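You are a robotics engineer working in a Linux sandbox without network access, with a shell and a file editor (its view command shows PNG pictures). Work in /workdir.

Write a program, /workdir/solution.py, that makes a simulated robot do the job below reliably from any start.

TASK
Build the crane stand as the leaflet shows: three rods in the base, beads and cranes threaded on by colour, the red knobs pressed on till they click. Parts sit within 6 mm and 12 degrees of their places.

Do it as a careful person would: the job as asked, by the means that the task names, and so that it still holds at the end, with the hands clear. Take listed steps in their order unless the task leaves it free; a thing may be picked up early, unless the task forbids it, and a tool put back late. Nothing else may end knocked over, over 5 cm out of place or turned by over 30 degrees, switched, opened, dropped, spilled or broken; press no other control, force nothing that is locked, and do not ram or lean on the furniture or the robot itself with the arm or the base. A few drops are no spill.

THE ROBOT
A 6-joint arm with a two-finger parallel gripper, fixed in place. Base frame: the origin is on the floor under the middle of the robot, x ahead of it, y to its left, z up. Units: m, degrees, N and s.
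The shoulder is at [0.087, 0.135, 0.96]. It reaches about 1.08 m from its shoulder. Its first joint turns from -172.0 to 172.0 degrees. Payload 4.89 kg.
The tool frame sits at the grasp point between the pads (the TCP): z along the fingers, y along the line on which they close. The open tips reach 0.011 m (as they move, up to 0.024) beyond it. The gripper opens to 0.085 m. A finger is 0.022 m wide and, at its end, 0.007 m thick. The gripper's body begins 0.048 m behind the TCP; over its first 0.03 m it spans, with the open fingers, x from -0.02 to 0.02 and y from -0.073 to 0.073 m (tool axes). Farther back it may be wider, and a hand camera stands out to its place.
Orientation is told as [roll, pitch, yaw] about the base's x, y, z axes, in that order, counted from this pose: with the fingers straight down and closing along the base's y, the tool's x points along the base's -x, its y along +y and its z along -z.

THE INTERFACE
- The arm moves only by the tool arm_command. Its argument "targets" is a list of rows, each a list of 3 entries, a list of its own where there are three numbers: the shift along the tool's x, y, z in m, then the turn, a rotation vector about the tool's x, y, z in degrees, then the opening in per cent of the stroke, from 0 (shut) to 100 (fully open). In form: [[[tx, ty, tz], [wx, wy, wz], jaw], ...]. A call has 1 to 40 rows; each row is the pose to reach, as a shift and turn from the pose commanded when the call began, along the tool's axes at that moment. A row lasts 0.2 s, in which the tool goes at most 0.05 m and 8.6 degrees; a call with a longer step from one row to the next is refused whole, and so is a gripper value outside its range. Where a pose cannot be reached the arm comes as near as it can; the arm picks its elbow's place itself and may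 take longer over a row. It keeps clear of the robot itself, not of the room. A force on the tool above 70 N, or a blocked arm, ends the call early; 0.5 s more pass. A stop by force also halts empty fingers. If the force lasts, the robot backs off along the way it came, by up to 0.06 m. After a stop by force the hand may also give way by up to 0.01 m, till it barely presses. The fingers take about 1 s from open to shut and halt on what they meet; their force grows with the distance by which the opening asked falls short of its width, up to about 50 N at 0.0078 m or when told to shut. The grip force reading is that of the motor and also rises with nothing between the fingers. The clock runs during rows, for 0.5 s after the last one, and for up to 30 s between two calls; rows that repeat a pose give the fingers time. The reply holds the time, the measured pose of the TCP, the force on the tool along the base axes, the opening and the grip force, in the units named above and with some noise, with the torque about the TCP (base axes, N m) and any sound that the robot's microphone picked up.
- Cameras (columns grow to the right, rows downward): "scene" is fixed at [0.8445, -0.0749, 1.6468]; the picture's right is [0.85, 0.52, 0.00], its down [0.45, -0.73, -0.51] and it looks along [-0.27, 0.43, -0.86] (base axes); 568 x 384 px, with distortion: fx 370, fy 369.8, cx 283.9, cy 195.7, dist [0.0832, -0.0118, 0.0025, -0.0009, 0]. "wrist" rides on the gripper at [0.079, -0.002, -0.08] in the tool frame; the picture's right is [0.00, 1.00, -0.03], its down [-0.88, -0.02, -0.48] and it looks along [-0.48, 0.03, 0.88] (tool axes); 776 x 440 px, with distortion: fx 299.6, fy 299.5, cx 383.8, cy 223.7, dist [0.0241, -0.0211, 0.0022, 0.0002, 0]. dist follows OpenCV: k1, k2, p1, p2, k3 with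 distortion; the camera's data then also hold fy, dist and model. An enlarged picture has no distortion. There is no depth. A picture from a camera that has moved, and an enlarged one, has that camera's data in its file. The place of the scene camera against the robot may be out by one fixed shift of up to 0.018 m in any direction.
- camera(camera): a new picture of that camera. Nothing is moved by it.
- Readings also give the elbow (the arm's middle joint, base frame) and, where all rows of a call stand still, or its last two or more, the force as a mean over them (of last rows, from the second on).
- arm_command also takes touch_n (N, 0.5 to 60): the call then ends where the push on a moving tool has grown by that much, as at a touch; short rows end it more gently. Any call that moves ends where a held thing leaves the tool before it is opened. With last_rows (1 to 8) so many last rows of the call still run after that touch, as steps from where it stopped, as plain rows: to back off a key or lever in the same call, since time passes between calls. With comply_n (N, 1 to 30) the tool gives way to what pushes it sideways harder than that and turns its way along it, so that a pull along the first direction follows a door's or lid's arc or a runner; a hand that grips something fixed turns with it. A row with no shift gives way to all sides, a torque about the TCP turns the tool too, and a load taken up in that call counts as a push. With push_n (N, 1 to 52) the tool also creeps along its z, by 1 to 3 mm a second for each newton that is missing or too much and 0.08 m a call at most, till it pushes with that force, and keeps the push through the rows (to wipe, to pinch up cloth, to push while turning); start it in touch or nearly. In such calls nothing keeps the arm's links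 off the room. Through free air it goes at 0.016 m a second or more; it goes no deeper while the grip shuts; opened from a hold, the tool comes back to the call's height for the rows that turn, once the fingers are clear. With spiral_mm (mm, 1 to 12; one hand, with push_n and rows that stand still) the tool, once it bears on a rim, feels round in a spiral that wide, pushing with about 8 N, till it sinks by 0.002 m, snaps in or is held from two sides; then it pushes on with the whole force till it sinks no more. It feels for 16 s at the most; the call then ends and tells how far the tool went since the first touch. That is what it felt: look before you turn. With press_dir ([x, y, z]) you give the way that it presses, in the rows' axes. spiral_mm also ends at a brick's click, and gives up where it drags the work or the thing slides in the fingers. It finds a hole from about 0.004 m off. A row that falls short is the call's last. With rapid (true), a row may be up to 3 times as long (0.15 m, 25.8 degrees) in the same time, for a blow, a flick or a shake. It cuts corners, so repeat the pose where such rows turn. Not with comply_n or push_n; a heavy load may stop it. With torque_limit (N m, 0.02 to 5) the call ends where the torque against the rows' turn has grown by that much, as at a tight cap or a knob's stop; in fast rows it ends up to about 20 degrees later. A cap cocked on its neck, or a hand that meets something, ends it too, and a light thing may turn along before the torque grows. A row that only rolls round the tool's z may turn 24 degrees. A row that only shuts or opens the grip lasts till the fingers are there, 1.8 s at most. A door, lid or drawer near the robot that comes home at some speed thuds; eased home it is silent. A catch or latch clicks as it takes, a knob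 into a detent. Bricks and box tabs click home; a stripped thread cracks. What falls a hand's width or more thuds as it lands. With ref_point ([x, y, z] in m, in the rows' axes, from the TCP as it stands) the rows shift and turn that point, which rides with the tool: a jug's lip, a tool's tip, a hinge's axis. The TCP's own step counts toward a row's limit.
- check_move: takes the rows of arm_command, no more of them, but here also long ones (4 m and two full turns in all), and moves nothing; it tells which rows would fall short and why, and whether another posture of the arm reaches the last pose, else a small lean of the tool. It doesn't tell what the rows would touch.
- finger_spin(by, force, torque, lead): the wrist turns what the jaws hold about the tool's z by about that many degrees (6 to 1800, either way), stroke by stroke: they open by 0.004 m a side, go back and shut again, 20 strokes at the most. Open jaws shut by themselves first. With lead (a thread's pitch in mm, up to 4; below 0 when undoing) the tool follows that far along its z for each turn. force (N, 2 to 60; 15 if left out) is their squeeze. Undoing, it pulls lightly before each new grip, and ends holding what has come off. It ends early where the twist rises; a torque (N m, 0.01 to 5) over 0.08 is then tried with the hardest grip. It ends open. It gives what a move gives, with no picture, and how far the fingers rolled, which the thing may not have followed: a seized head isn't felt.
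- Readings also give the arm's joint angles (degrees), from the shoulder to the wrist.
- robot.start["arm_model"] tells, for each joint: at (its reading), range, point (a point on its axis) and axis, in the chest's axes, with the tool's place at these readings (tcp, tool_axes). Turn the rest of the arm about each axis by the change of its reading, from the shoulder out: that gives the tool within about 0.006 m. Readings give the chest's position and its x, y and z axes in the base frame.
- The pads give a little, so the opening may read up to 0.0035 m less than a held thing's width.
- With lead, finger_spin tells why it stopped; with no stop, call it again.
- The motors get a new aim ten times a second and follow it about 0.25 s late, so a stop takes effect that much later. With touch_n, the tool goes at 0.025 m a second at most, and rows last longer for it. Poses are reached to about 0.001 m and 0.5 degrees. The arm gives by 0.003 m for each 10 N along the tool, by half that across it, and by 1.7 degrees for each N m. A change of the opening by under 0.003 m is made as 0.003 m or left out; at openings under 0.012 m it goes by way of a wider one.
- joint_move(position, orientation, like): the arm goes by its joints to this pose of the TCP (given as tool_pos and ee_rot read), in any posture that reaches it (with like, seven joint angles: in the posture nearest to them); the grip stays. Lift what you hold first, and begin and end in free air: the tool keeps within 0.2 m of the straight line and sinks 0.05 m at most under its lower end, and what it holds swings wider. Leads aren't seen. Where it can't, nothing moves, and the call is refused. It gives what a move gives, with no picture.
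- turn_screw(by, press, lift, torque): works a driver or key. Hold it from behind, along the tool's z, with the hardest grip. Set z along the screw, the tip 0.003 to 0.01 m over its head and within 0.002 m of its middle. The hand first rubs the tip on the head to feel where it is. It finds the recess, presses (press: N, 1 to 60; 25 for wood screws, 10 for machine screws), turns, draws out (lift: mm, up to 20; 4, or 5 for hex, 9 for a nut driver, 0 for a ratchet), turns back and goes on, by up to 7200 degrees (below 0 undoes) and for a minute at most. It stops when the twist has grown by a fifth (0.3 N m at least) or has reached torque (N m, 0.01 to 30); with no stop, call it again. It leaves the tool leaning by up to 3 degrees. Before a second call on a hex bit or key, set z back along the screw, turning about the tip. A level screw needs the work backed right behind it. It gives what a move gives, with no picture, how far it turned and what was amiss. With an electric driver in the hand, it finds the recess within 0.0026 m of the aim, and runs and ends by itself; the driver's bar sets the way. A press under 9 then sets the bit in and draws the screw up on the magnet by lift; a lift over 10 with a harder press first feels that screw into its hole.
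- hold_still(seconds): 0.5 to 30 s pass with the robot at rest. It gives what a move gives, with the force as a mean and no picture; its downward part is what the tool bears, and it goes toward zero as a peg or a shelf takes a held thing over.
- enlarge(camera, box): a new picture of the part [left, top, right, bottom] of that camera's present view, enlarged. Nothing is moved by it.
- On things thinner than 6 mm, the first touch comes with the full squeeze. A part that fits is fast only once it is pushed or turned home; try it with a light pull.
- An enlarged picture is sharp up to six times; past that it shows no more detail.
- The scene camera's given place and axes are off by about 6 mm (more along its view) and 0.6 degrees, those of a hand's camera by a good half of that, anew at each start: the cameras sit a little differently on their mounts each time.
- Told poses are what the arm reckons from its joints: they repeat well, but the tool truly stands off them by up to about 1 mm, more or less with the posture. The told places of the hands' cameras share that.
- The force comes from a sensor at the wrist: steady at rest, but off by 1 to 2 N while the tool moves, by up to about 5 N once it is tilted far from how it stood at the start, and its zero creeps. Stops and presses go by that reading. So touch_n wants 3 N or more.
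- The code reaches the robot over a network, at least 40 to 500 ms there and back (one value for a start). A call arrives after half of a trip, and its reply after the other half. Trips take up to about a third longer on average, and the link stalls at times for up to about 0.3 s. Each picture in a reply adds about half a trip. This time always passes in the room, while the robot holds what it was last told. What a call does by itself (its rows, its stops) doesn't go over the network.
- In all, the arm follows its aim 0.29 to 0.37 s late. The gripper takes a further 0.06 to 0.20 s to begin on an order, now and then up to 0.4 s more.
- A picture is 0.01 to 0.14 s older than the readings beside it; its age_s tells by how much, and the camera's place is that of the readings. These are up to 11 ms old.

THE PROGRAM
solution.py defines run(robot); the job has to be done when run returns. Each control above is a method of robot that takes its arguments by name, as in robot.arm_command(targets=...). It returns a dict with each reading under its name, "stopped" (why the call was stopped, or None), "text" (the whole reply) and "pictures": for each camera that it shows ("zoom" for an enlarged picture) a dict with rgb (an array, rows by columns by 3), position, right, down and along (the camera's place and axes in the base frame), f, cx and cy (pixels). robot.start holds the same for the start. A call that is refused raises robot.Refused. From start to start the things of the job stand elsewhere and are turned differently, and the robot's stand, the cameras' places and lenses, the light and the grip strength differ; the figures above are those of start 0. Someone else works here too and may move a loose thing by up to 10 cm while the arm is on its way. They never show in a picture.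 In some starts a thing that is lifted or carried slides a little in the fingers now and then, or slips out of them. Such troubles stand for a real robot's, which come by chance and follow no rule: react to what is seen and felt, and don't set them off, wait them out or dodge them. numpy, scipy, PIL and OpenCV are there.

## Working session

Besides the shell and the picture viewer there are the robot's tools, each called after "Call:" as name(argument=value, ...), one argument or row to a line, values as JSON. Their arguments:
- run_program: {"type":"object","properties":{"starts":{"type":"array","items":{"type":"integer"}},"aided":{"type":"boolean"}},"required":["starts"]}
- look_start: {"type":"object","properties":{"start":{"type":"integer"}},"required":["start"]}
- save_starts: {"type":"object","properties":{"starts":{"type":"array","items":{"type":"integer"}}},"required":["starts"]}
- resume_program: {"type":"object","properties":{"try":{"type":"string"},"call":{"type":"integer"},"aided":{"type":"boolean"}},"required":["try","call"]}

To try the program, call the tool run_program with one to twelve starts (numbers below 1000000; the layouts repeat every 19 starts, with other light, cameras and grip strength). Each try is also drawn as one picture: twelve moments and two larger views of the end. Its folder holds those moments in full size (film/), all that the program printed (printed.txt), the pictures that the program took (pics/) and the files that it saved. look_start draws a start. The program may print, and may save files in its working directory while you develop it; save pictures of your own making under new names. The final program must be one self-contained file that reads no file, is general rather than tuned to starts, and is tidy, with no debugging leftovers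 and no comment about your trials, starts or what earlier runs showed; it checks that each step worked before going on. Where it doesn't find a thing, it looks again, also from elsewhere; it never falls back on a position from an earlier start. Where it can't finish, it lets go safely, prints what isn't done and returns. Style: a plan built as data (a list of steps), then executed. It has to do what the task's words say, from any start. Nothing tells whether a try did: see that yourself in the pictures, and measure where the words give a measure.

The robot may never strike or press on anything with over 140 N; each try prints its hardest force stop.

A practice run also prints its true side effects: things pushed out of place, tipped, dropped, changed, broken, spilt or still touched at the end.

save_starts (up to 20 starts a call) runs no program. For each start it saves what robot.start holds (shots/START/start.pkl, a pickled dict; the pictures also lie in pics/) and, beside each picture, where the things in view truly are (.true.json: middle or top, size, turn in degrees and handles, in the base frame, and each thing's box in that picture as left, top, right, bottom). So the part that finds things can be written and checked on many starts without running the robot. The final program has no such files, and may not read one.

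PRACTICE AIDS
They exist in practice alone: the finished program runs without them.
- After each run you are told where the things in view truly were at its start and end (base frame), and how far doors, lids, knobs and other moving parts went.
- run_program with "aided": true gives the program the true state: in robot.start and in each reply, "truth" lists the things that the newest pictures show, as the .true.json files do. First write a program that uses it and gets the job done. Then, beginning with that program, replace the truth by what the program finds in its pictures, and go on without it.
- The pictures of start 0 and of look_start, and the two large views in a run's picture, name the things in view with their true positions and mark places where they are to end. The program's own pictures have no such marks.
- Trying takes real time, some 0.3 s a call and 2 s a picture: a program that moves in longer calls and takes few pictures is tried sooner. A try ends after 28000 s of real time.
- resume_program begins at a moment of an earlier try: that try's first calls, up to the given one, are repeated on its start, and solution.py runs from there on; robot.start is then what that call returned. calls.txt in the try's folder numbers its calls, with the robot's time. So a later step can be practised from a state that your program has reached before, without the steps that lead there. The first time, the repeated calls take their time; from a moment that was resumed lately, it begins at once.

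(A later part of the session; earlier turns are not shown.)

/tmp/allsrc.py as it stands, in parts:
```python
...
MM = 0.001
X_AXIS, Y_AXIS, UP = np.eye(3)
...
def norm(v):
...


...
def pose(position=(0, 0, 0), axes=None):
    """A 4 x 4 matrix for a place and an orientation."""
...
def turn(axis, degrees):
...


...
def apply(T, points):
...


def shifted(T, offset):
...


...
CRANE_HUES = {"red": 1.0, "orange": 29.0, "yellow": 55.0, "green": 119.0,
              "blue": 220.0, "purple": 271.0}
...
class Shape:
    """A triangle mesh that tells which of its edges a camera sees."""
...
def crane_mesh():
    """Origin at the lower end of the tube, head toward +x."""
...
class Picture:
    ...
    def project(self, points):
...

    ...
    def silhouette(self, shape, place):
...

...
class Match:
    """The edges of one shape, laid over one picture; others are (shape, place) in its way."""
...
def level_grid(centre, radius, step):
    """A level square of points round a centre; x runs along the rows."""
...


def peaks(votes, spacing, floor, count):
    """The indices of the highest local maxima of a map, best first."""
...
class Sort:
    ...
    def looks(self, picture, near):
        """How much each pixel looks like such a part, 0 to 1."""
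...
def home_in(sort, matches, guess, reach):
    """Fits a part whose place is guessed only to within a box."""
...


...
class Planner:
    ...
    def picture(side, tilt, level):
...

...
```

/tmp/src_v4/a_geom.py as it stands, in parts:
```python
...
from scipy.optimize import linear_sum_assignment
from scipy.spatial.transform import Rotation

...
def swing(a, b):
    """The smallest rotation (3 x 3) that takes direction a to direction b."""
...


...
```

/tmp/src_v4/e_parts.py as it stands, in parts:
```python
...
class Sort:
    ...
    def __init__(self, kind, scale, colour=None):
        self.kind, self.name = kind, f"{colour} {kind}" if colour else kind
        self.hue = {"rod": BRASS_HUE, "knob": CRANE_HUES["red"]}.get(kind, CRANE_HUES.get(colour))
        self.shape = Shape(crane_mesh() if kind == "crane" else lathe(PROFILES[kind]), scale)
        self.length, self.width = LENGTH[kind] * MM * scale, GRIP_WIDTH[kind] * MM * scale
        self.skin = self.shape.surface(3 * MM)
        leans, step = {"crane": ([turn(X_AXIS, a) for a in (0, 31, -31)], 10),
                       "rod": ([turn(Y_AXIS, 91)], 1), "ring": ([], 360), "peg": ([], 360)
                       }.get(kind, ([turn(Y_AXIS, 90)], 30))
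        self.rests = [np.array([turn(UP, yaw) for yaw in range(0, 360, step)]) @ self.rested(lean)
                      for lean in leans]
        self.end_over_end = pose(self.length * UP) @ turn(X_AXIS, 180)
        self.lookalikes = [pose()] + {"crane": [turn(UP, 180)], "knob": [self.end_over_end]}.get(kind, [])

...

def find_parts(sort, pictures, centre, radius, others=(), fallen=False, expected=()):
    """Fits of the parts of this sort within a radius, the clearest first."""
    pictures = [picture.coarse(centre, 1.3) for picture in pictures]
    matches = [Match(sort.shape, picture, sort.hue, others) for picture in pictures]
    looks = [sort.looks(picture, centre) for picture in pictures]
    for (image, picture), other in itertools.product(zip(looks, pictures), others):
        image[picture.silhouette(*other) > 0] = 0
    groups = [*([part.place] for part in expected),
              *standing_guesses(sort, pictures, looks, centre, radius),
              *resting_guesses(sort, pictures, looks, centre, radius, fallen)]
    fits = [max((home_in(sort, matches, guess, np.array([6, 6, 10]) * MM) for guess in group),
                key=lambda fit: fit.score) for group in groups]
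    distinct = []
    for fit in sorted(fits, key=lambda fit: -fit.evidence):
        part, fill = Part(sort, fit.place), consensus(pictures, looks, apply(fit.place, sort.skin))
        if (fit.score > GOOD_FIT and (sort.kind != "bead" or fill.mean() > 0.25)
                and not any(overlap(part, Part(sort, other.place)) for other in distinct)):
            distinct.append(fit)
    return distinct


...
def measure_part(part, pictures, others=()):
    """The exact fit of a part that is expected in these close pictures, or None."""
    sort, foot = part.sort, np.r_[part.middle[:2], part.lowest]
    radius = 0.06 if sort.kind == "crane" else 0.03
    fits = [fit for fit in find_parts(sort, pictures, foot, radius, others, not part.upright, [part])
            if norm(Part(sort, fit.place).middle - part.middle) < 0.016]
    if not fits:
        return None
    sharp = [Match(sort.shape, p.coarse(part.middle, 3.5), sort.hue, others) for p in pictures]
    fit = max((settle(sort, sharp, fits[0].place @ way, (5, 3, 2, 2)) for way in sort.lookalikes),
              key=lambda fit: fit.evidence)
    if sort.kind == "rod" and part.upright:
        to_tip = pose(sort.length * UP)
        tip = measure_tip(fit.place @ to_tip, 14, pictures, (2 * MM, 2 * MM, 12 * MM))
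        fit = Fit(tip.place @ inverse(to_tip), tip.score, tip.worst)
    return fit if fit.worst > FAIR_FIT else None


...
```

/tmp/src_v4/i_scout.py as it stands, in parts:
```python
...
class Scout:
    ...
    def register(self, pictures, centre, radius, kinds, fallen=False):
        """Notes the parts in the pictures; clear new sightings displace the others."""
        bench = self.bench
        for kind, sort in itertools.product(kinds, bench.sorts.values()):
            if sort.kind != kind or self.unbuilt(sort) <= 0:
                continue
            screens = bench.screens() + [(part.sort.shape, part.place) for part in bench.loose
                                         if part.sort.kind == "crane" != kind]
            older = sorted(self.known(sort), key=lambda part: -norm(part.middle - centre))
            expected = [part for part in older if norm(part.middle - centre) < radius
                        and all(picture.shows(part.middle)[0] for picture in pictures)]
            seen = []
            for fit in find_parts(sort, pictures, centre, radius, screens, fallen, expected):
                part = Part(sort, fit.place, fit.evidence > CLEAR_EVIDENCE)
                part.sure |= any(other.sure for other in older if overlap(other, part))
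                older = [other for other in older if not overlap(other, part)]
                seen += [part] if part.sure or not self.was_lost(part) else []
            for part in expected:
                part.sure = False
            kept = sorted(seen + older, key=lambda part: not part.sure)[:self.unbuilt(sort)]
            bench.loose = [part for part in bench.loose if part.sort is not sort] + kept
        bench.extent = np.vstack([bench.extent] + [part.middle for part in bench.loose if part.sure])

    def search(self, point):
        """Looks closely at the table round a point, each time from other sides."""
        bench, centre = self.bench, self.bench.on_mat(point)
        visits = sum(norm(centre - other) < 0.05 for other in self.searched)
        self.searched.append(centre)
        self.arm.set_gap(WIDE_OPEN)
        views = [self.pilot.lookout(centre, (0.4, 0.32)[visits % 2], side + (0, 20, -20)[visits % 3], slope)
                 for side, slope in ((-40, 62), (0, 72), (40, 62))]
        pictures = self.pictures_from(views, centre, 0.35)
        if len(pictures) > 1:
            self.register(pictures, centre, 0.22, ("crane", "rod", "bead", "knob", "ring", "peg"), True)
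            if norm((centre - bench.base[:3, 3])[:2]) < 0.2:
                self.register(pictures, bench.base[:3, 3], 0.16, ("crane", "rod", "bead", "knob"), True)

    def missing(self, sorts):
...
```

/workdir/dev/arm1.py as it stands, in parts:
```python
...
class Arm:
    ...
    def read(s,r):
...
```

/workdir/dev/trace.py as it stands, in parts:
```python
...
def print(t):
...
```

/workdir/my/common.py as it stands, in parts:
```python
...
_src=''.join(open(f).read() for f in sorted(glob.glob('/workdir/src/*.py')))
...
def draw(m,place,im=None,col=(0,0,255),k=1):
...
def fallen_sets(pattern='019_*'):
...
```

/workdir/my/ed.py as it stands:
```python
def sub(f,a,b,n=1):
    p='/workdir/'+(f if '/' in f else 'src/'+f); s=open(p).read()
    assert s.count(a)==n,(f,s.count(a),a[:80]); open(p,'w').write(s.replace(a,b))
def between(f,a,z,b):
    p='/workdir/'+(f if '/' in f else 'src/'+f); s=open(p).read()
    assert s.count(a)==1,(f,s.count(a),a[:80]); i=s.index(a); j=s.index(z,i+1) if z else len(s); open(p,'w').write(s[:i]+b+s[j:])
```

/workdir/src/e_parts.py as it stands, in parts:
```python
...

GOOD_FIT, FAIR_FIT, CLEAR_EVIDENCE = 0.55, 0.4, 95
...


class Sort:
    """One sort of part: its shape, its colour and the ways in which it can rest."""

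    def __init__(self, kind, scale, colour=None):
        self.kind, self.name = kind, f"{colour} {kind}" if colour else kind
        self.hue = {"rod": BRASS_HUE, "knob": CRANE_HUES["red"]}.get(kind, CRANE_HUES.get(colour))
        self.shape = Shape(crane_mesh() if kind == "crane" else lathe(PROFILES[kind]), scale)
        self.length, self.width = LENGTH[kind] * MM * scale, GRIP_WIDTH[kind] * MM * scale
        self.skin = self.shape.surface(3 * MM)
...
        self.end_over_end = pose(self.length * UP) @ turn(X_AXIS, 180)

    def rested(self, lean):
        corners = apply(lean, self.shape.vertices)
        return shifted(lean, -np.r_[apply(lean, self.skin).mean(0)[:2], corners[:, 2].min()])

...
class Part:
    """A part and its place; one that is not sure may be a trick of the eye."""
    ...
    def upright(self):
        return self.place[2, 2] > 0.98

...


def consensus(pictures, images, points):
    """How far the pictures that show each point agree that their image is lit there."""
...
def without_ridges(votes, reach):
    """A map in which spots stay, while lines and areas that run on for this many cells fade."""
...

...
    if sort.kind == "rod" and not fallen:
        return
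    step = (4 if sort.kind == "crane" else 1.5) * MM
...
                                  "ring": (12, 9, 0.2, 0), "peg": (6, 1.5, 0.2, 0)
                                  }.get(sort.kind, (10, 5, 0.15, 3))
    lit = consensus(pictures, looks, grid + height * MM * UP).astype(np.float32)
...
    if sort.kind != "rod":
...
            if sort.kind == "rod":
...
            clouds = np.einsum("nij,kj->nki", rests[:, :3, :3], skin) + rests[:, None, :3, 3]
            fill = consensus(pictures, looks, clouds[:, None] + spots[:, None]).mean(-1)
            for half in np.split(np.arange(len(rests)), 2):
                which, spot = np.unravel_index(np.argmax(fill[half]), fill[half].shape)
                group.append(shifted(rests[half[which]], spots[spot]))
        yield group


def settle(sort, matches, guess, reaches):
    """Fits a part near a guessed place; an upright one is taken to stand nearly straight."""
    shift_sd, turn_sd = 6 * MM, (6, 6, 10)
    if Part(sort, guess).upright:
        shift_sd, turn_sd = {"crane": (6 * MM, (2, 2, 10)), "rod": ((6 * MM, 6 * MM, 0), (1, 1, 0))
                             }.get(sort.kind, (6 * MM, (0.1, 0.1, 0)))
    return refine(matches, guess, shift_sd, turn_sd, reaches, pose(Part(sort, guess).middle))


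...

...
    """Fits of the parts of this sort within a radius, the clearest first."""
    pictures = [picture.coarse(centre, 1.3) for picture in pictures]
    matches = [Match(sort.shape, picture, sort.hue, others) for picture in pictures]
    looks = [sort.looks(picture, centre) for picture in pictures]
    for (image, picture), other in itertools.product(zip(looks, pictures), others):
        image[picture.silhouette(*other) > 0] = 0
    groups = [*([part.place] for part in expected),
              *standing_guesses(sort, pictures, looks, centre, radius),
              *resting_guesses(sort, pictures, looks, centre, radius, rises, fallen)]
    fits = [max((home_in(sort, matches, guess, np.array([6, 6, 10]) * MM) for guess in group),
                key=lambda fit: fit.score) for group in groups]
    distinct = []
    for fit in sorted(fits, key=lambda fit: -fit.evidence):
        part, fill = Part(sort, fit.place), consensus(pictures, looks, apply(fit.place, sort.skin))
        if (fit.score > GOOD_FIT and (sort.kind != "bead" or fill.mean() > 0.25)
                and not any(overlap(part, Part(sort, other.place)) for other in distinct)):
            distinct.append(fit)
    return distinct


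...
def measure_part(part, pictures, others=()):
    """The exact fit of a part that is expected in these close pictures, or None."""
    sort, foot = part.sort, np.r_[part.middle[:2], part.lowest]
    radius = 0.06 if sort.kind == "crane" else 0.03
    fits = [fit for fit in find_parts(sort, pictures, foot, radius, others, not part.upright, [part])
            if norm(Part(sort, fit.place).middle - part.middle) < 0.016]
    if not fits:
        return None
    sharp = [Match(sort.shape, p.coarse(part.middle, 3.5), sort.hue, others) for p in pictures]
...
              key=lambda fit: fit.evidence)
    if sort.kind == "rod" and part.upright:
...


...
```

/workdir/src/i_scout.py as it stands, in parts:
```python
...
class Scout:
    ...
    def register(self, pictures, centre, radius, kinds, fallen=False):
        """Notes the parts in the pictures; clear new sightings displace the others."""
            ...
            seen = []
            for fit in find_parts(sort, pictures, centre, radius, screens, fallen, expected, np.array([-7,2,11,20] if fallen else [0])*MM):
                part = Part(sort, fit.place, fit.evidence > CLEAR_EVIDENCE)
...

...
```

View /workdir/my/m.png

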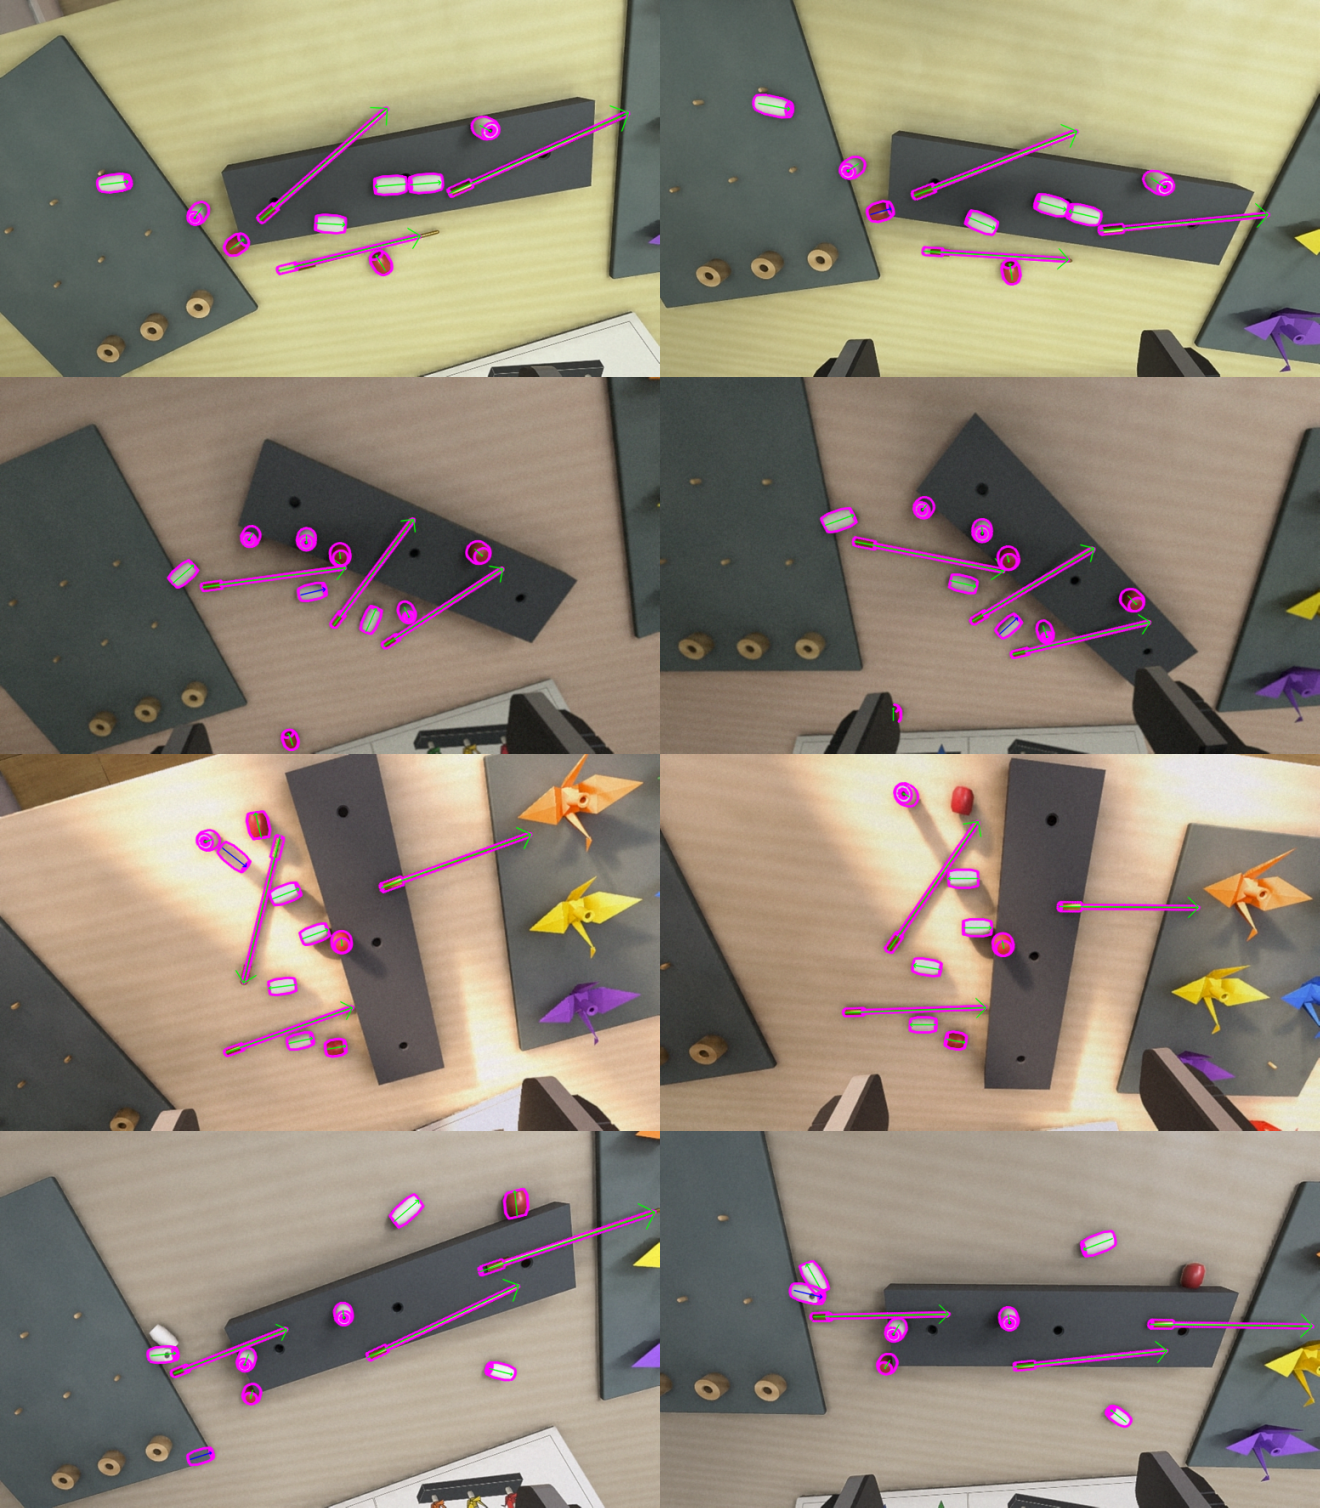

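```bash
cd /workdir && rm -rf /tmp/src_v4 && cp -r src /tmp/src_v4 && cd my && python - <<'E'
from ed import *
between('e_parts.py','        leans, step = {"crane"','    def rested','''        leans = [turn(X_AXIS, roll) @ turn(Y_AXIS, pitch) for roll, pitch in LEANS.get(kind, ())]
        yaws = np.array([turn(UP, yaw) for yaw in range(0, 360, {"crane": 10, "rod": 2}.get(kind, 30))])
        self.rests = [yaws @ self.rested(lean) for lean in leans]
        self.end_over_end = pose(self.length * UP) @ turn(X_AXIS, 180)

''')
sub('e_parts.py','''CLEAR_EVIDENCE = 0.55, 0.4, 95
''','''CLEAR_EVIDENCE = 0.55, 0.4, 95
# The ways in which parts come to rest, as turns about their own x and y.
LEANS = {"rod": [(0, 91), (0, 99), (0, 85), (0, 77), (0, 69)],
         "bead": [(0, 90)],
         "knob": [(0, 90)],
         "crane": [(0, 0), (29, 0), (-29, 0), (52, 0), (-52, 0), (75, 0), (-75, 0), (0, 30), (0, -30)]}
''')
sub('e_parts.py','''        return self.place[2, 2] > 0.98
''','''        return self.place[2, 2] > 0.98

    def lookalikes(self):
        """The places in which the part would look much the same."""
        sort = self.sort
        if sort.kind == "rod" and not self.upright:
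            return [self.place @ way @ pose(slide * MM * UP) for way in (pose(), sort.end_over_end)
                    for slide in range(-18, 19, 6)]
        ways = {"crane": [turn(UP, 180)], "knob": [sort.end_over_end]}.get(sort.kind, [])
        return [self.place] + [self.place @ way for way in ways]
''')
between('e_parts.py','def resting_guesses','def settle','''def resting_guesses(sort, pictures, looks, centre, radius, rises, fallen):
    """Groups of likely places of parts, told by patches of their colour on these levels."""
    if sort.kind == "rod" and not fallen:
        return
    step = (4 if sort.kind == "crane" else 1.5) * MM
    grid = level_grid(centre, radius, step) + np.reshape(rises, (-1, 1, 1, 1)) * UP
    height, blur, floor, stray = {"crane": (20, 14, 0.2, 12), "rod": (3, 30, 0.02, 36),
                                  "ring": (12, 9, 0.2, 0), "peg": (6, 1.5, 0.2, 0)
                                  }.get(sort.kind, (10, 5, 0.15, 3))
    lit = consensus(pictures, looks, grid + height * MM * UP).astype(np.float32)
    votes = [cv2.GaussianBlur(level, (0, 0), blur * MM / step) for level in lit]
    best = np.max(votes, 0)
    if sort.kind != "rod":
        best = without_ridges(best, 4.5 * blur * MM / step)
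    skin = sort.skin[::len(sort.skin) // 50 + 1]
    for at in peaks(best, 3 * blur * MM / step, floor, 6 if sort.kind in ("rod", "crane") else 16):
        peak = grid[np.argmax(votes, 0)[at]][at]
        group = [] if sort.kind in ("crane", "rod") else [pose(peak)]
        near = (norm((grid - peak)[..., :2]) <= stray * MM) * (lit + 0.01)
        spots = grid.reshape(-1, 3)[np.argsort(-near, axis=None)[:min(120, np.count_nonzero(near))]]
        for rests in sort.rests if fallen else sort.rests[:3 * (sort.kind == "crane")]:
            if sort.kind == "rod":
                rests = pose(height * MM * UP - Part(sort, rests[0]).middle * UP) @ rests
            clouds = np.einsum("nij,kj->nki", rests[:, :3, :3], skin) + rests[:, None, :3, 3]
            fill = consensus(pictures, looks, clouds[:, None] + spots[:, None]).mean(-1)
            for half in np.split(np.arange(len(rests)), 2):
                which, spot = np.unravel_index(np.argmax(fill[half]), fill[half].shape)
                group.append(shifted(rests[half[which]], spots[spot]))
        yield group


''')
sub('e_parts.py','def find_parts(sort, pictures, centre, radius, others=(), fallen=False, expected=()):','def find_parts(sort, pictures, centre, radius, others=(), fallen=False, expected=(), rises=(0,)):')
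sub('e_parts.py','centre, radius, fallen)]\n    fits','centre, radius, rises, fallen)]\n    fits')
sub('e_parts.py','''    fit = max((settle(sort, sharp, fits[0].place @ way, (5, 3, 2, 2)) for way in sort.lookalikes),''','''    fit = max((settle(sort, sharp, way, (5, 3, 2, 2)) for way in Part(sort, fits[0].place).lookalikes()),''')
sub('i_scout.py','''            if norm((centre - bench.base[:3, 3])[:2]) < 0.2:
                self.register(pictures, bench.base[:3, 3], 0.16, ("crane", "rod", "bead", "knob"), True)
''','')
sub('i_scout.py','screens, fallen, expected):','screens, fallen, expected, np.array([-7,2,11,20] if fallen else [0])*MM):')
E
K=1 python t_fall.py crane '018_*'
```

```text
018_start0 10s r28/0 y28/0 g29/0 b28/0
018_start3 12s r29/1 o0/2 y1/3
018_start5 14s r3/6 y28/5 g58/8 b29/6 p29/6
```

```bash
cd /workdir/my && cat > t1.py <<'E'
exec(open('common.py').read())
ims=[]
for name,bench,P,c in fallen_sets('018_*'):
    for col in {'0':['orange','purple'],'3':['purple','blue','green'],'5':['orange']}[name[-1]]:
        sort=bench.sorts[col+' crane']; looks=[sort.looks(p,c) for p in P]
        M=[Match(sort.shape,p,sort.hue) for p in P]; best=None
        for g in resting_guesses(sort,P,looks,c,0.22,np.array([-7,2,11,20])*MM,True):
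            F=[home_in(sort,M,q,np.array([6,6,10])*MM) for q in g]
            print(name,col,g[0][:3,3]*1000,' '.join('%.0f'%(100*f.score) for f in F)); best=best or max(F,key=lambda f:f.score)
        if best:
          for m in M:
            im=draw(m,best.place,k=2); x,y=(m.picture.project(best.place[:3,3])*2).astype(int); ims.append(im[max(y-150,0):y+150,max(x-150,0):x+150])
grid(ims,6)
E
python t1.py
```

```text
018_start0 orange [514.37 473.61 757.14] 18 19 18 22 20 20 20 21 17 19 30 23 19 19 21 18 18 16
018_start0 orange [522.28 497.42 739.14] 19 13 14 13 17 14 14 17 16 15 16 17 18 14 16 15 13 21
018_start0 purple [650.7  217.84 739.14] 26 22 24 21 23 27 23 22 22 24 22 23 21 14 17 20 23 20
018_start0 purple [823.35 545.6  748.14] 21 25 22 20 20 26 26 17 18 29 23 17 26 21 36 23 31 36
018_start3 purple [600.88 384.86 733.55] 23 22 21 23 25 21 12 19 24 15 14 16 16 14 20 19 21 35
018_start3 blue [709.96 492.57 733.55] 22 20 31 18 30 32 31 14 16 22 28 18 20 29 30 30 28 27
018_start3 blue [776.88 624.86 760.55] 17 21 25 20 24 20 16 18 19 22 22 17 25 17 21 21 24 26
018_start3 green [577.62 473.05 742.55] 16 19 17 15 19 17 19 18 19 18 14 37 19 21 21 18 16 23
018_start5 orange [499.82 534.97 752.76] 24 18 23 18 23 23 21 18 27 26 22 22 23 23 26 22 25 28
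018_start5 orange [504.43 559.11 725.76] 23 20 20 21 23 19 23 19 21 24 18 20 20 23 26 17 25 23
```

View /workdir/my/m.png

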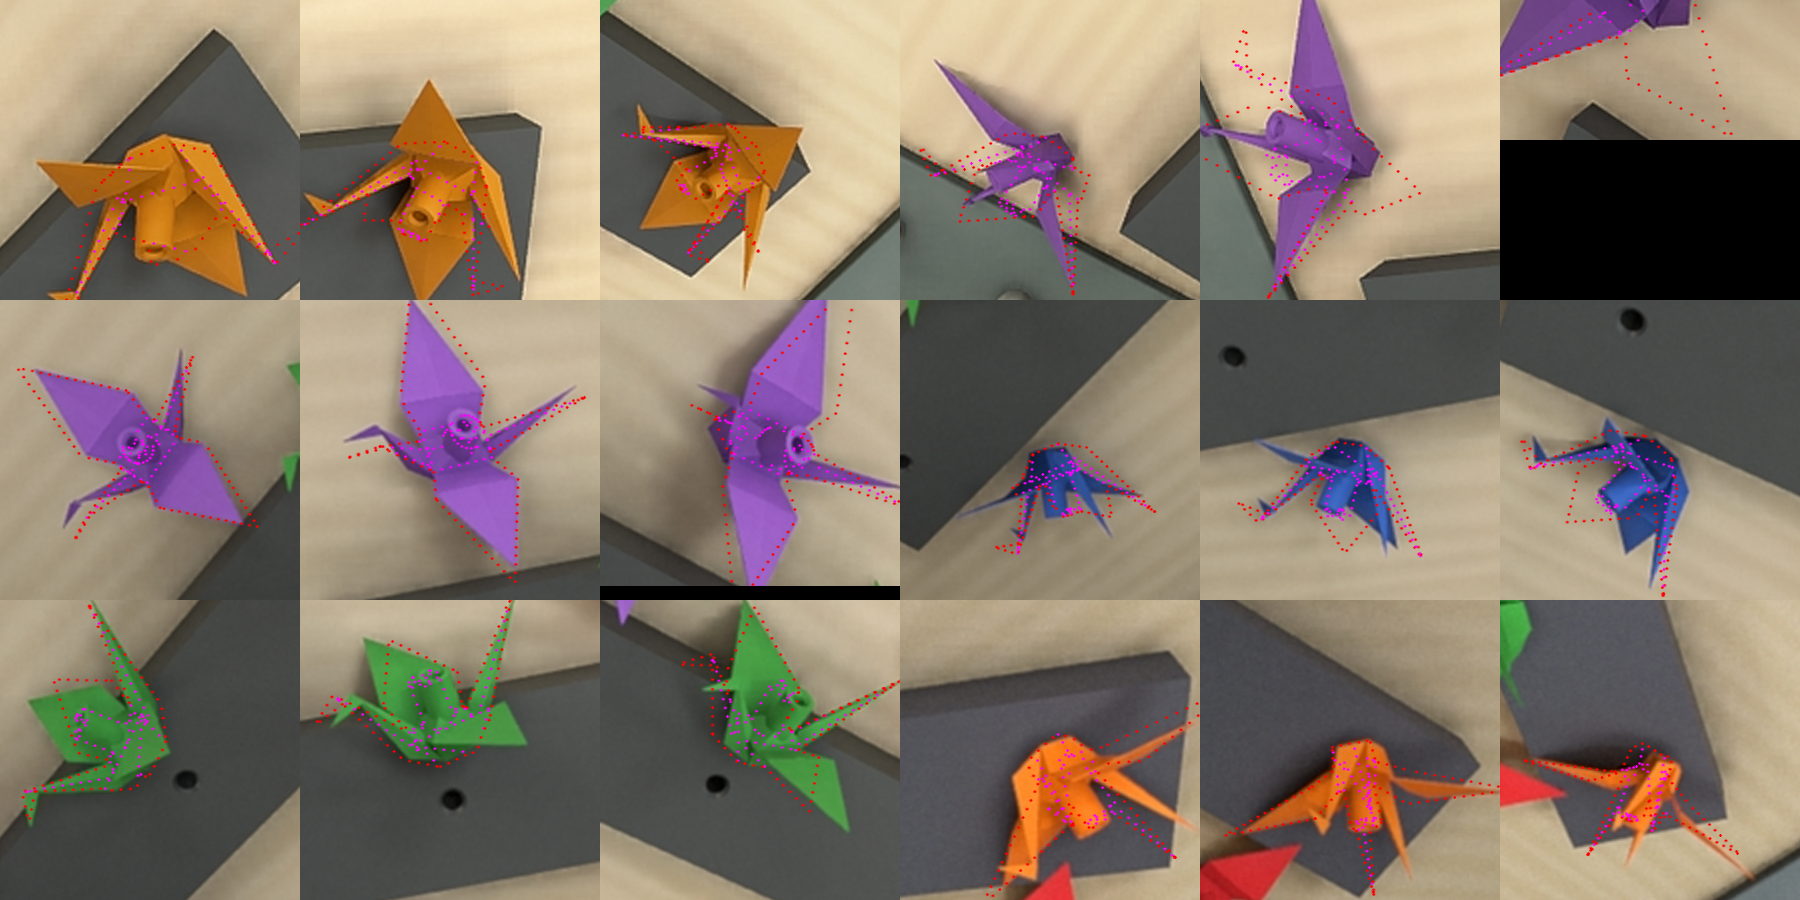

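```bash
cd /workdir/my && python - <<'E'
from ed import *
between('e_parts.py','# The ways in which parts come to rest','class Sort','''

def leans_of(kind, shape):
    """The ways in which a part may lie, the straightest first; a rod may lean on something."""
    if kind == "crane":
        downs = np.unique(np.round(ConvexHull(shape.vertices).equations[:, :3], 3), axis=0)
        return [pose(axes=swing(down, -UP)) for down in downs[np.argsort(downs[:, 2])]]
    angles = {"rod": (91, 99, 85, 77, 69), "bead": (90,), "knob": (90,)}
    return [turn(Y_AXIS, angle) for angle in angles.get(kind, ())]


''')
between('e_parts.py','        leans = [turn(X','        yaws =','')
sub('e_parts.py','for lean in leans]','for lean in leans_of(kind, self.shape)]')
sub('e_parts.py','sort.rests[:3 * (','sort.rests[:5 * (')
sub('a_geom.py','from scipy.spatial.transform','from scipy.spatial import ConvexHull\nfrom scipy.spatial.transform')
E
python -c "
exec(open('common.py').read())
print([l[2,:3].round(2).tolist() for l in leans_of('crane',Shape(crane_mesh()))])"; python t1.py
```

```text
[[0.0, 0.0, 1.0], [0.43, 0.0, 0.9], [-0.43, 0.0, 0.9], [-0.0, -0.5, 0.86], [0.0, 0.5, 0.86], [0.6, 0.46, 0.65], [-0.6, 0.46, 0.65], [0.6, -0.46, 0.65], [-0.6, -0.46, 0.65], [-0.66, 0.46, 0.59], [-0.66, -0.46, 0.59], [0.79, -0.44, 0.42], [0.79, 0.44, 0.42], [-0.51, 0.49, -0.71], [-0.51, -0.49, -0.71], [-0.08, 0.29, -0.95], [-0.08, -0.29, -0.95]]
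018_start0 orange [514.37 473.61 757.14] 18 19 18 21 20 18 20 20 22 20 64 21 23 16 21 25 20 77 16 16 13 77 16 20 34 19 22 14 17 28 26 23 21 22
018_start0 orange [522.28 497.42 739.14] 19 13 12 15 13 16 16 14 17 12 14 12 14 17 13 13 11 16 13 18 14 17 12 13 19 12 15 13 14 13 15 18 14 15
018_start0 purple [650.7  217.84 739.14] 26 22 25 21 21 33 24 22 23 22 24 18 18 74 69 18 20 23 18 75 17 26 38 18 17 18 18 15 16 20 27 21 14 25
018_start0 purple [823.35 545.6  748.14] 21 25 28 34 36 29 21 26 21 24 33 23 20 24 28 24 28 27 21 27 22 33 25 21 37 22 19 18 19 28 18 20 23 23
018_start3 purple [600.88 384.86 733.55] 23 22 21 32 16 18 37 21 19 24 17 79 21 21 19 18 71 18 21 21 71 20 17 24 20 76 16 17 28 20 22 36 24 22
018_start3 blue [709.96 492.57 733.55] 22 20 29 28 30 31 28 31 31 21 69 24 33 20 24 28 17 77 28 20 19 77 23 33 35 15 20 15 24 20 21 12 17 19
018_start3 blue [776.88 624.86 760.55] 17 21 18 27 22 23 16 19 25 20 31 21 16 17 27 18 19 20 20 15 16 24 25 33 33 21 18 14 18 18 17 18 19 22
018_start3 green [577.62 473.05 742.55] 16 19 16 18 15 17 18 18 17 15 20 15 21 22 18 18 19 16 18 19 18 18 14 18 38 17 16 33 27 22 18 20 23 18
018_start5 orange [499.82 534.97 752.76] 24 18 24 25 26 22 23 23 23 18 26 24 66 18 23 72 25 25 64 18 26 25 20 39 19 13 16 14 27 18 20 19 18 21
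018_start5 orange [504.43 559.11 725.76] 23 20 23 21 24 23 22 20 20 21 21 22 29 21 19 34 16 23 32 16 22 22 17 27 13 29 21 21 18 18 25 20 22 18
```

```bash
cd /workdir/my && cat > t1.py <<'E'
exec(open('common.py').read())
ims=[]
for name,bench,P,c in fallen_sets('018_*'):
    for col in CRANE_HUES:
        sort=bench.sorts[col+' crane']; looks=[sort.looks(p,c) for p in P]
        for im,p in zip(looks,P): im[p.silhouette(bench.sheet,bench.leaflet)>0]=0
        M=[Match(sort.shape,p,sort.hue) for p in P]; t=time.process_time()
        g=next(resting_guesses(sort,P,looks,c,0.22,np.array([-7,2,11,20])*MM,True)); t1=time.process_time()
        fill=[consensus(P,looks,apply(q,sort.skin)).mean() for q in g]; o=np.argsort(fill)[::-1][:12]
        F=[home_in(sort,M,g[k],np.array([6,6,10])*MM) for k in o]; t2=time.process_time()
        G=[settle(sort,M,g[k],(14,10,7,5,3,2)) for k in o]; t3=time.process_time()
        print(name[-1],col[:3],'%.2f %.2f'%(fill[o[0]],fill[o[-1]]),' '.join('%.0f'%(100*f.score) for f in F),'|',' '.join('%.0f'%(100*f.score) for f in G),'%.1f %.1f %.1f'%(t1-t,t2-t1,t3-t2))
E
python t1.py
```

```text
0 red 0.74 0.63 60 73 24 18 29 24 25 22 20 19 25 22 | 61 73 29 25 29 55 29 28 18 22 24 24 0.5 0.5 0.4
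0 ora 0.92 0.79 64 77 77 34 16 16 21 16 23 25 20 22 | 63 78 77 63 18 18 22 23 22 23 17 22 0.6 0.5 0.4
0 yel 0.91 0.74 75 64 30 30 27 29 28 25 23 27 29 28 | 75 65 26 29 31 34 28 26 23 25 31 29 0.6 0.5 0.4
0 gre 0.83 0.74 74 84 30 31 23 21 21 23 32 20 19 25 | 75 83 76 76 83 19 84 33 84 21 20 84 0.6 0.5 0.4
0 blu 0.84 0.71 69 22 60 20 27 21 25 28 25 25 26 21 | 70 26 60 21 28 40 27 25 33 26 29 20 0.5 0.5 0.4
0 pur 0.86 0.55 75 38 74 69 26 23 24 17 22 23 18 33 | 74 69 74 70 26 30 25 22 27 23 16 44 0.6 0.4 0.3
3 red 0.85 0.70 55 67 20 20 21 30 26 29 20 21 25 22 | 55 67 48 23 46 32 25 27 21 23 27 28 0.5 0.5 0.4
3 ora 0.88 0.83 20 24 24 80 21 23 73 19 25 18 23 48 | 20 27 25 80 25 72 73 17 80 24 26 79 0.6 0.5 0.4
3 yel 0.92 0.86 77 77 24 22 26 25 78 79 22 22 28 28 | 78 79 27 25 78 45 79 79 22 41 78 79 0.6 0.5 0.4
3 gre 0.76 0.73 33 18 18 21 27 19 20 18 18 22 19 16 | 34 22 21 23 24 21 20 19 21 22 24 17 0.6 0.6 0.4
3 blu 0.70 0.60 35 69 77 77 33 28 30 24 31 28 28 15 | 69 69 76 76 36 36 30 25 34 31 34 19 0.6 0.5 0.4
3 pur 0.81 0.74 79 71 71 76 17 18 19 21 18 21 21 20 | 79 71 71 79 21 19 20 22 21 23 21 21 0.5 0.6 0.4
5 red 0.92 0.83 57 20 23 25 21 27 75 75 22 25 37 69 | 69 24 21 22 33 24 75 75 70 75 69 69 0.6 0.5 0.4
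5 ora 0.80 0.63 64 72 66 39 26 26 25 24 23 23 23 14 | 66 74 65 73 34 26 24 25 22 23 19 13 0.6 0.5 0.4
5 yel 0.85 0.75 53 64 27 27 19 27 23 24 21 24 24 20 | 50 64 26 28 24 25 20 23 27 26 27 21 0.6 0.5 0.4
5 gre 0.75 0.70 26 21 26 25 26 26 29 29 43 24 22 30 | 31 29 26 25 27 26 70 35 61 23 23 27 0.5 0.5 0.4
5 blu 0.87 0.76 20 20 19 20 70 60 19 23 17 20 19 17 | 34 23 21 71 70 59 19 31 16 23 23 19 0.6 0.5 0.4
5 pur 0.83 0.75 19 19 21 19 24 22 82 24 71 19 22 17 | 23 23 20 22 31 20 83 74 71 20 21 19 0.6 0.5 0.4
```

```bash
cd /workdir/my && python - <<'E'
from ed import *
sub('e_parts.py','''            for half in np.split(''','''            if sort.kind == "crane":
                fill *= np.sqrt(sum(apparent_area(picture, clouds + peak) for picture in pictures))[:, None]
            for half in np.split(''')
sub('e_parts.py','''def resting_guesses''','''def apparent_area(picture, clouds):
    pixels = picture.project(clouds)
    pixels -= pixels.mean(1, keepdims=True)
    return np.sqrt(np.linalg.det(pixels.transpose(0, 2, 1) @ pixels))


def resting_guesses''')
sub('my/t1.py','.mean() for q in g]','.mean()*np.sqrt(sum(apparent_area(p,apply(q,sort.skin)[None])[0] for p in P))/700 for q in g]')
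sub('my/t1.py','for k in o]; t2','for k in o[:0]]; t2')
E
python t1.py
```

```text
0 red 0.65 0.57  | 61 73 21 18 24 19 25 20 22 22 18 17 0.5 0.0 0.4
0 ora 1.06 0.91  | 63 78 77 63 22 22 23 24 19 21 28 25 0.6 0.0 0.4
0 yel 0.81 0.68  | 75 65 26 48 54 29 29 20 18 25 26 23 0.6 0.0 0.4
0 gre 1.09 0.92  | 75 83 84 74 76 74 76 76 84 37 33 84 0.6 0.0 0.4
0 blu 0.67 0.62  | 18 16 22 60 17 18 29 19 19 21 26 21 0.6 0.0 0.4
0 pur 1.10 0.73  | 70 74 74 69 19 26 72 25 27 73 30 46 0.6 0.0 0.3
3 red 0.68 0.61  | 55 67 18 23 20 27 19 23 20 19 20 23 0.5 0.0 0.4
3 ora 1.07 0.93  | 80 73 79 74 45 46 81 73 79 41 73 72 0.6 0.0 0.4
3 yel 0.85 0.71  | 79 79 78 79 78 79 45 30 79 79 77 79 0.6 0.0 0.4
3 gre 0.82 0.78  | 24 59 17 70 39 71 16 38 59 59 23 26 0.6 0.0 0.4
3 blu 0.56 0.53  | 30 21 36 31 36 77 68 20 69 22 20 76 0.6 0.0 0.4
3 pur 0.96 0.83  | 79 71 71 79 79 71 22 70 20 31 30 29 0.6 0.0 0.4
5 red 0.85 0.73  | 75 69 69 75 75 69 24 76 25 76 75 22 0.6 0.0 0.4
5 ora 0.76 0.67  | 66 65 74 73 34 27 25 26 25 73 26 22 0.6 0.0 0.4
5 yel 0.73 0.67  | 50 16 36 64 19 21 27 21 21 21 17 63 0.6 0.0 0.4
5 gre 0.75 0.69  | 22 22 20 19 23 18 13 18 35 25 20 19 0.6 0.0 0.4
5 blu 0.88 0.80  | 59 70 19 24 17 19 34 18 18 17 28 18 0.6 0.0 0.4
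5 pur 1.04 0.94  | 83 71 31 80 22 35 38 28 18 37 23 74 0.6 0.0 0.4
```

```bash
cd /workdir/my && cat > t1.py <<'E'
exec(open('common.py').read())
s=_src[_src.index('def resting_guesses'):_src.index('def settle')]; S=list(fallen_sets('018_*'))
for e in sys.argv[1:]:
  exec(s.replace('np.sqrt(sum(apparent_area(picture, clouds + peak) for picture in pictures))','(sum(apparent_area(picture, clouds + peak) for picture in pictures)**%s)'%e)); out=[]
  for name,bench,P,c in S:
    for col in CRANE_HUES:
        sort=bench.sorts[col+' crane']; looks=[sort.looks(p,c) for p in P]
        for im,p in zip(looks,P): im[p.silhouette(bench.sheet,bench.leaflet)>0]=0
        M=[Match(sort.shape,p,sort.hue) for p in P]
        g=next(resting_guesses(sort,P,looks,c,0.22,np.array([-7,2,11,20])*MM,True))
        out.append(int(sum(settle(sort,M,q,(14,10,7,5,3,2)).score>.55 for q in g)))
  print(e,out)
E
python t1.py 0 0.25 & python t1.py 0.5 0.38; wait
```

```text
0 [5, 4, 4, 12, 3, 4, 5, 13, 12, 0, 6, 7, 10, 5, 2, 2, 4, 8]
0.25 [3, 5, 4, 12, 2, 5, 2, 14, 18, 5, 6, 8, 14, 5, 2, 1, 4, 7]
0.5 [2, 5, 2, 12, 1, 6, 2, 15, 17, 5, 5, 8, 10, 5, 2, 1, 4, 7]
0.38 [3, 5, 3, 12, 2, 5, 2, 13, 17, 5, 6, 8, 11, 6, 1, 1, 4, 7]
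```

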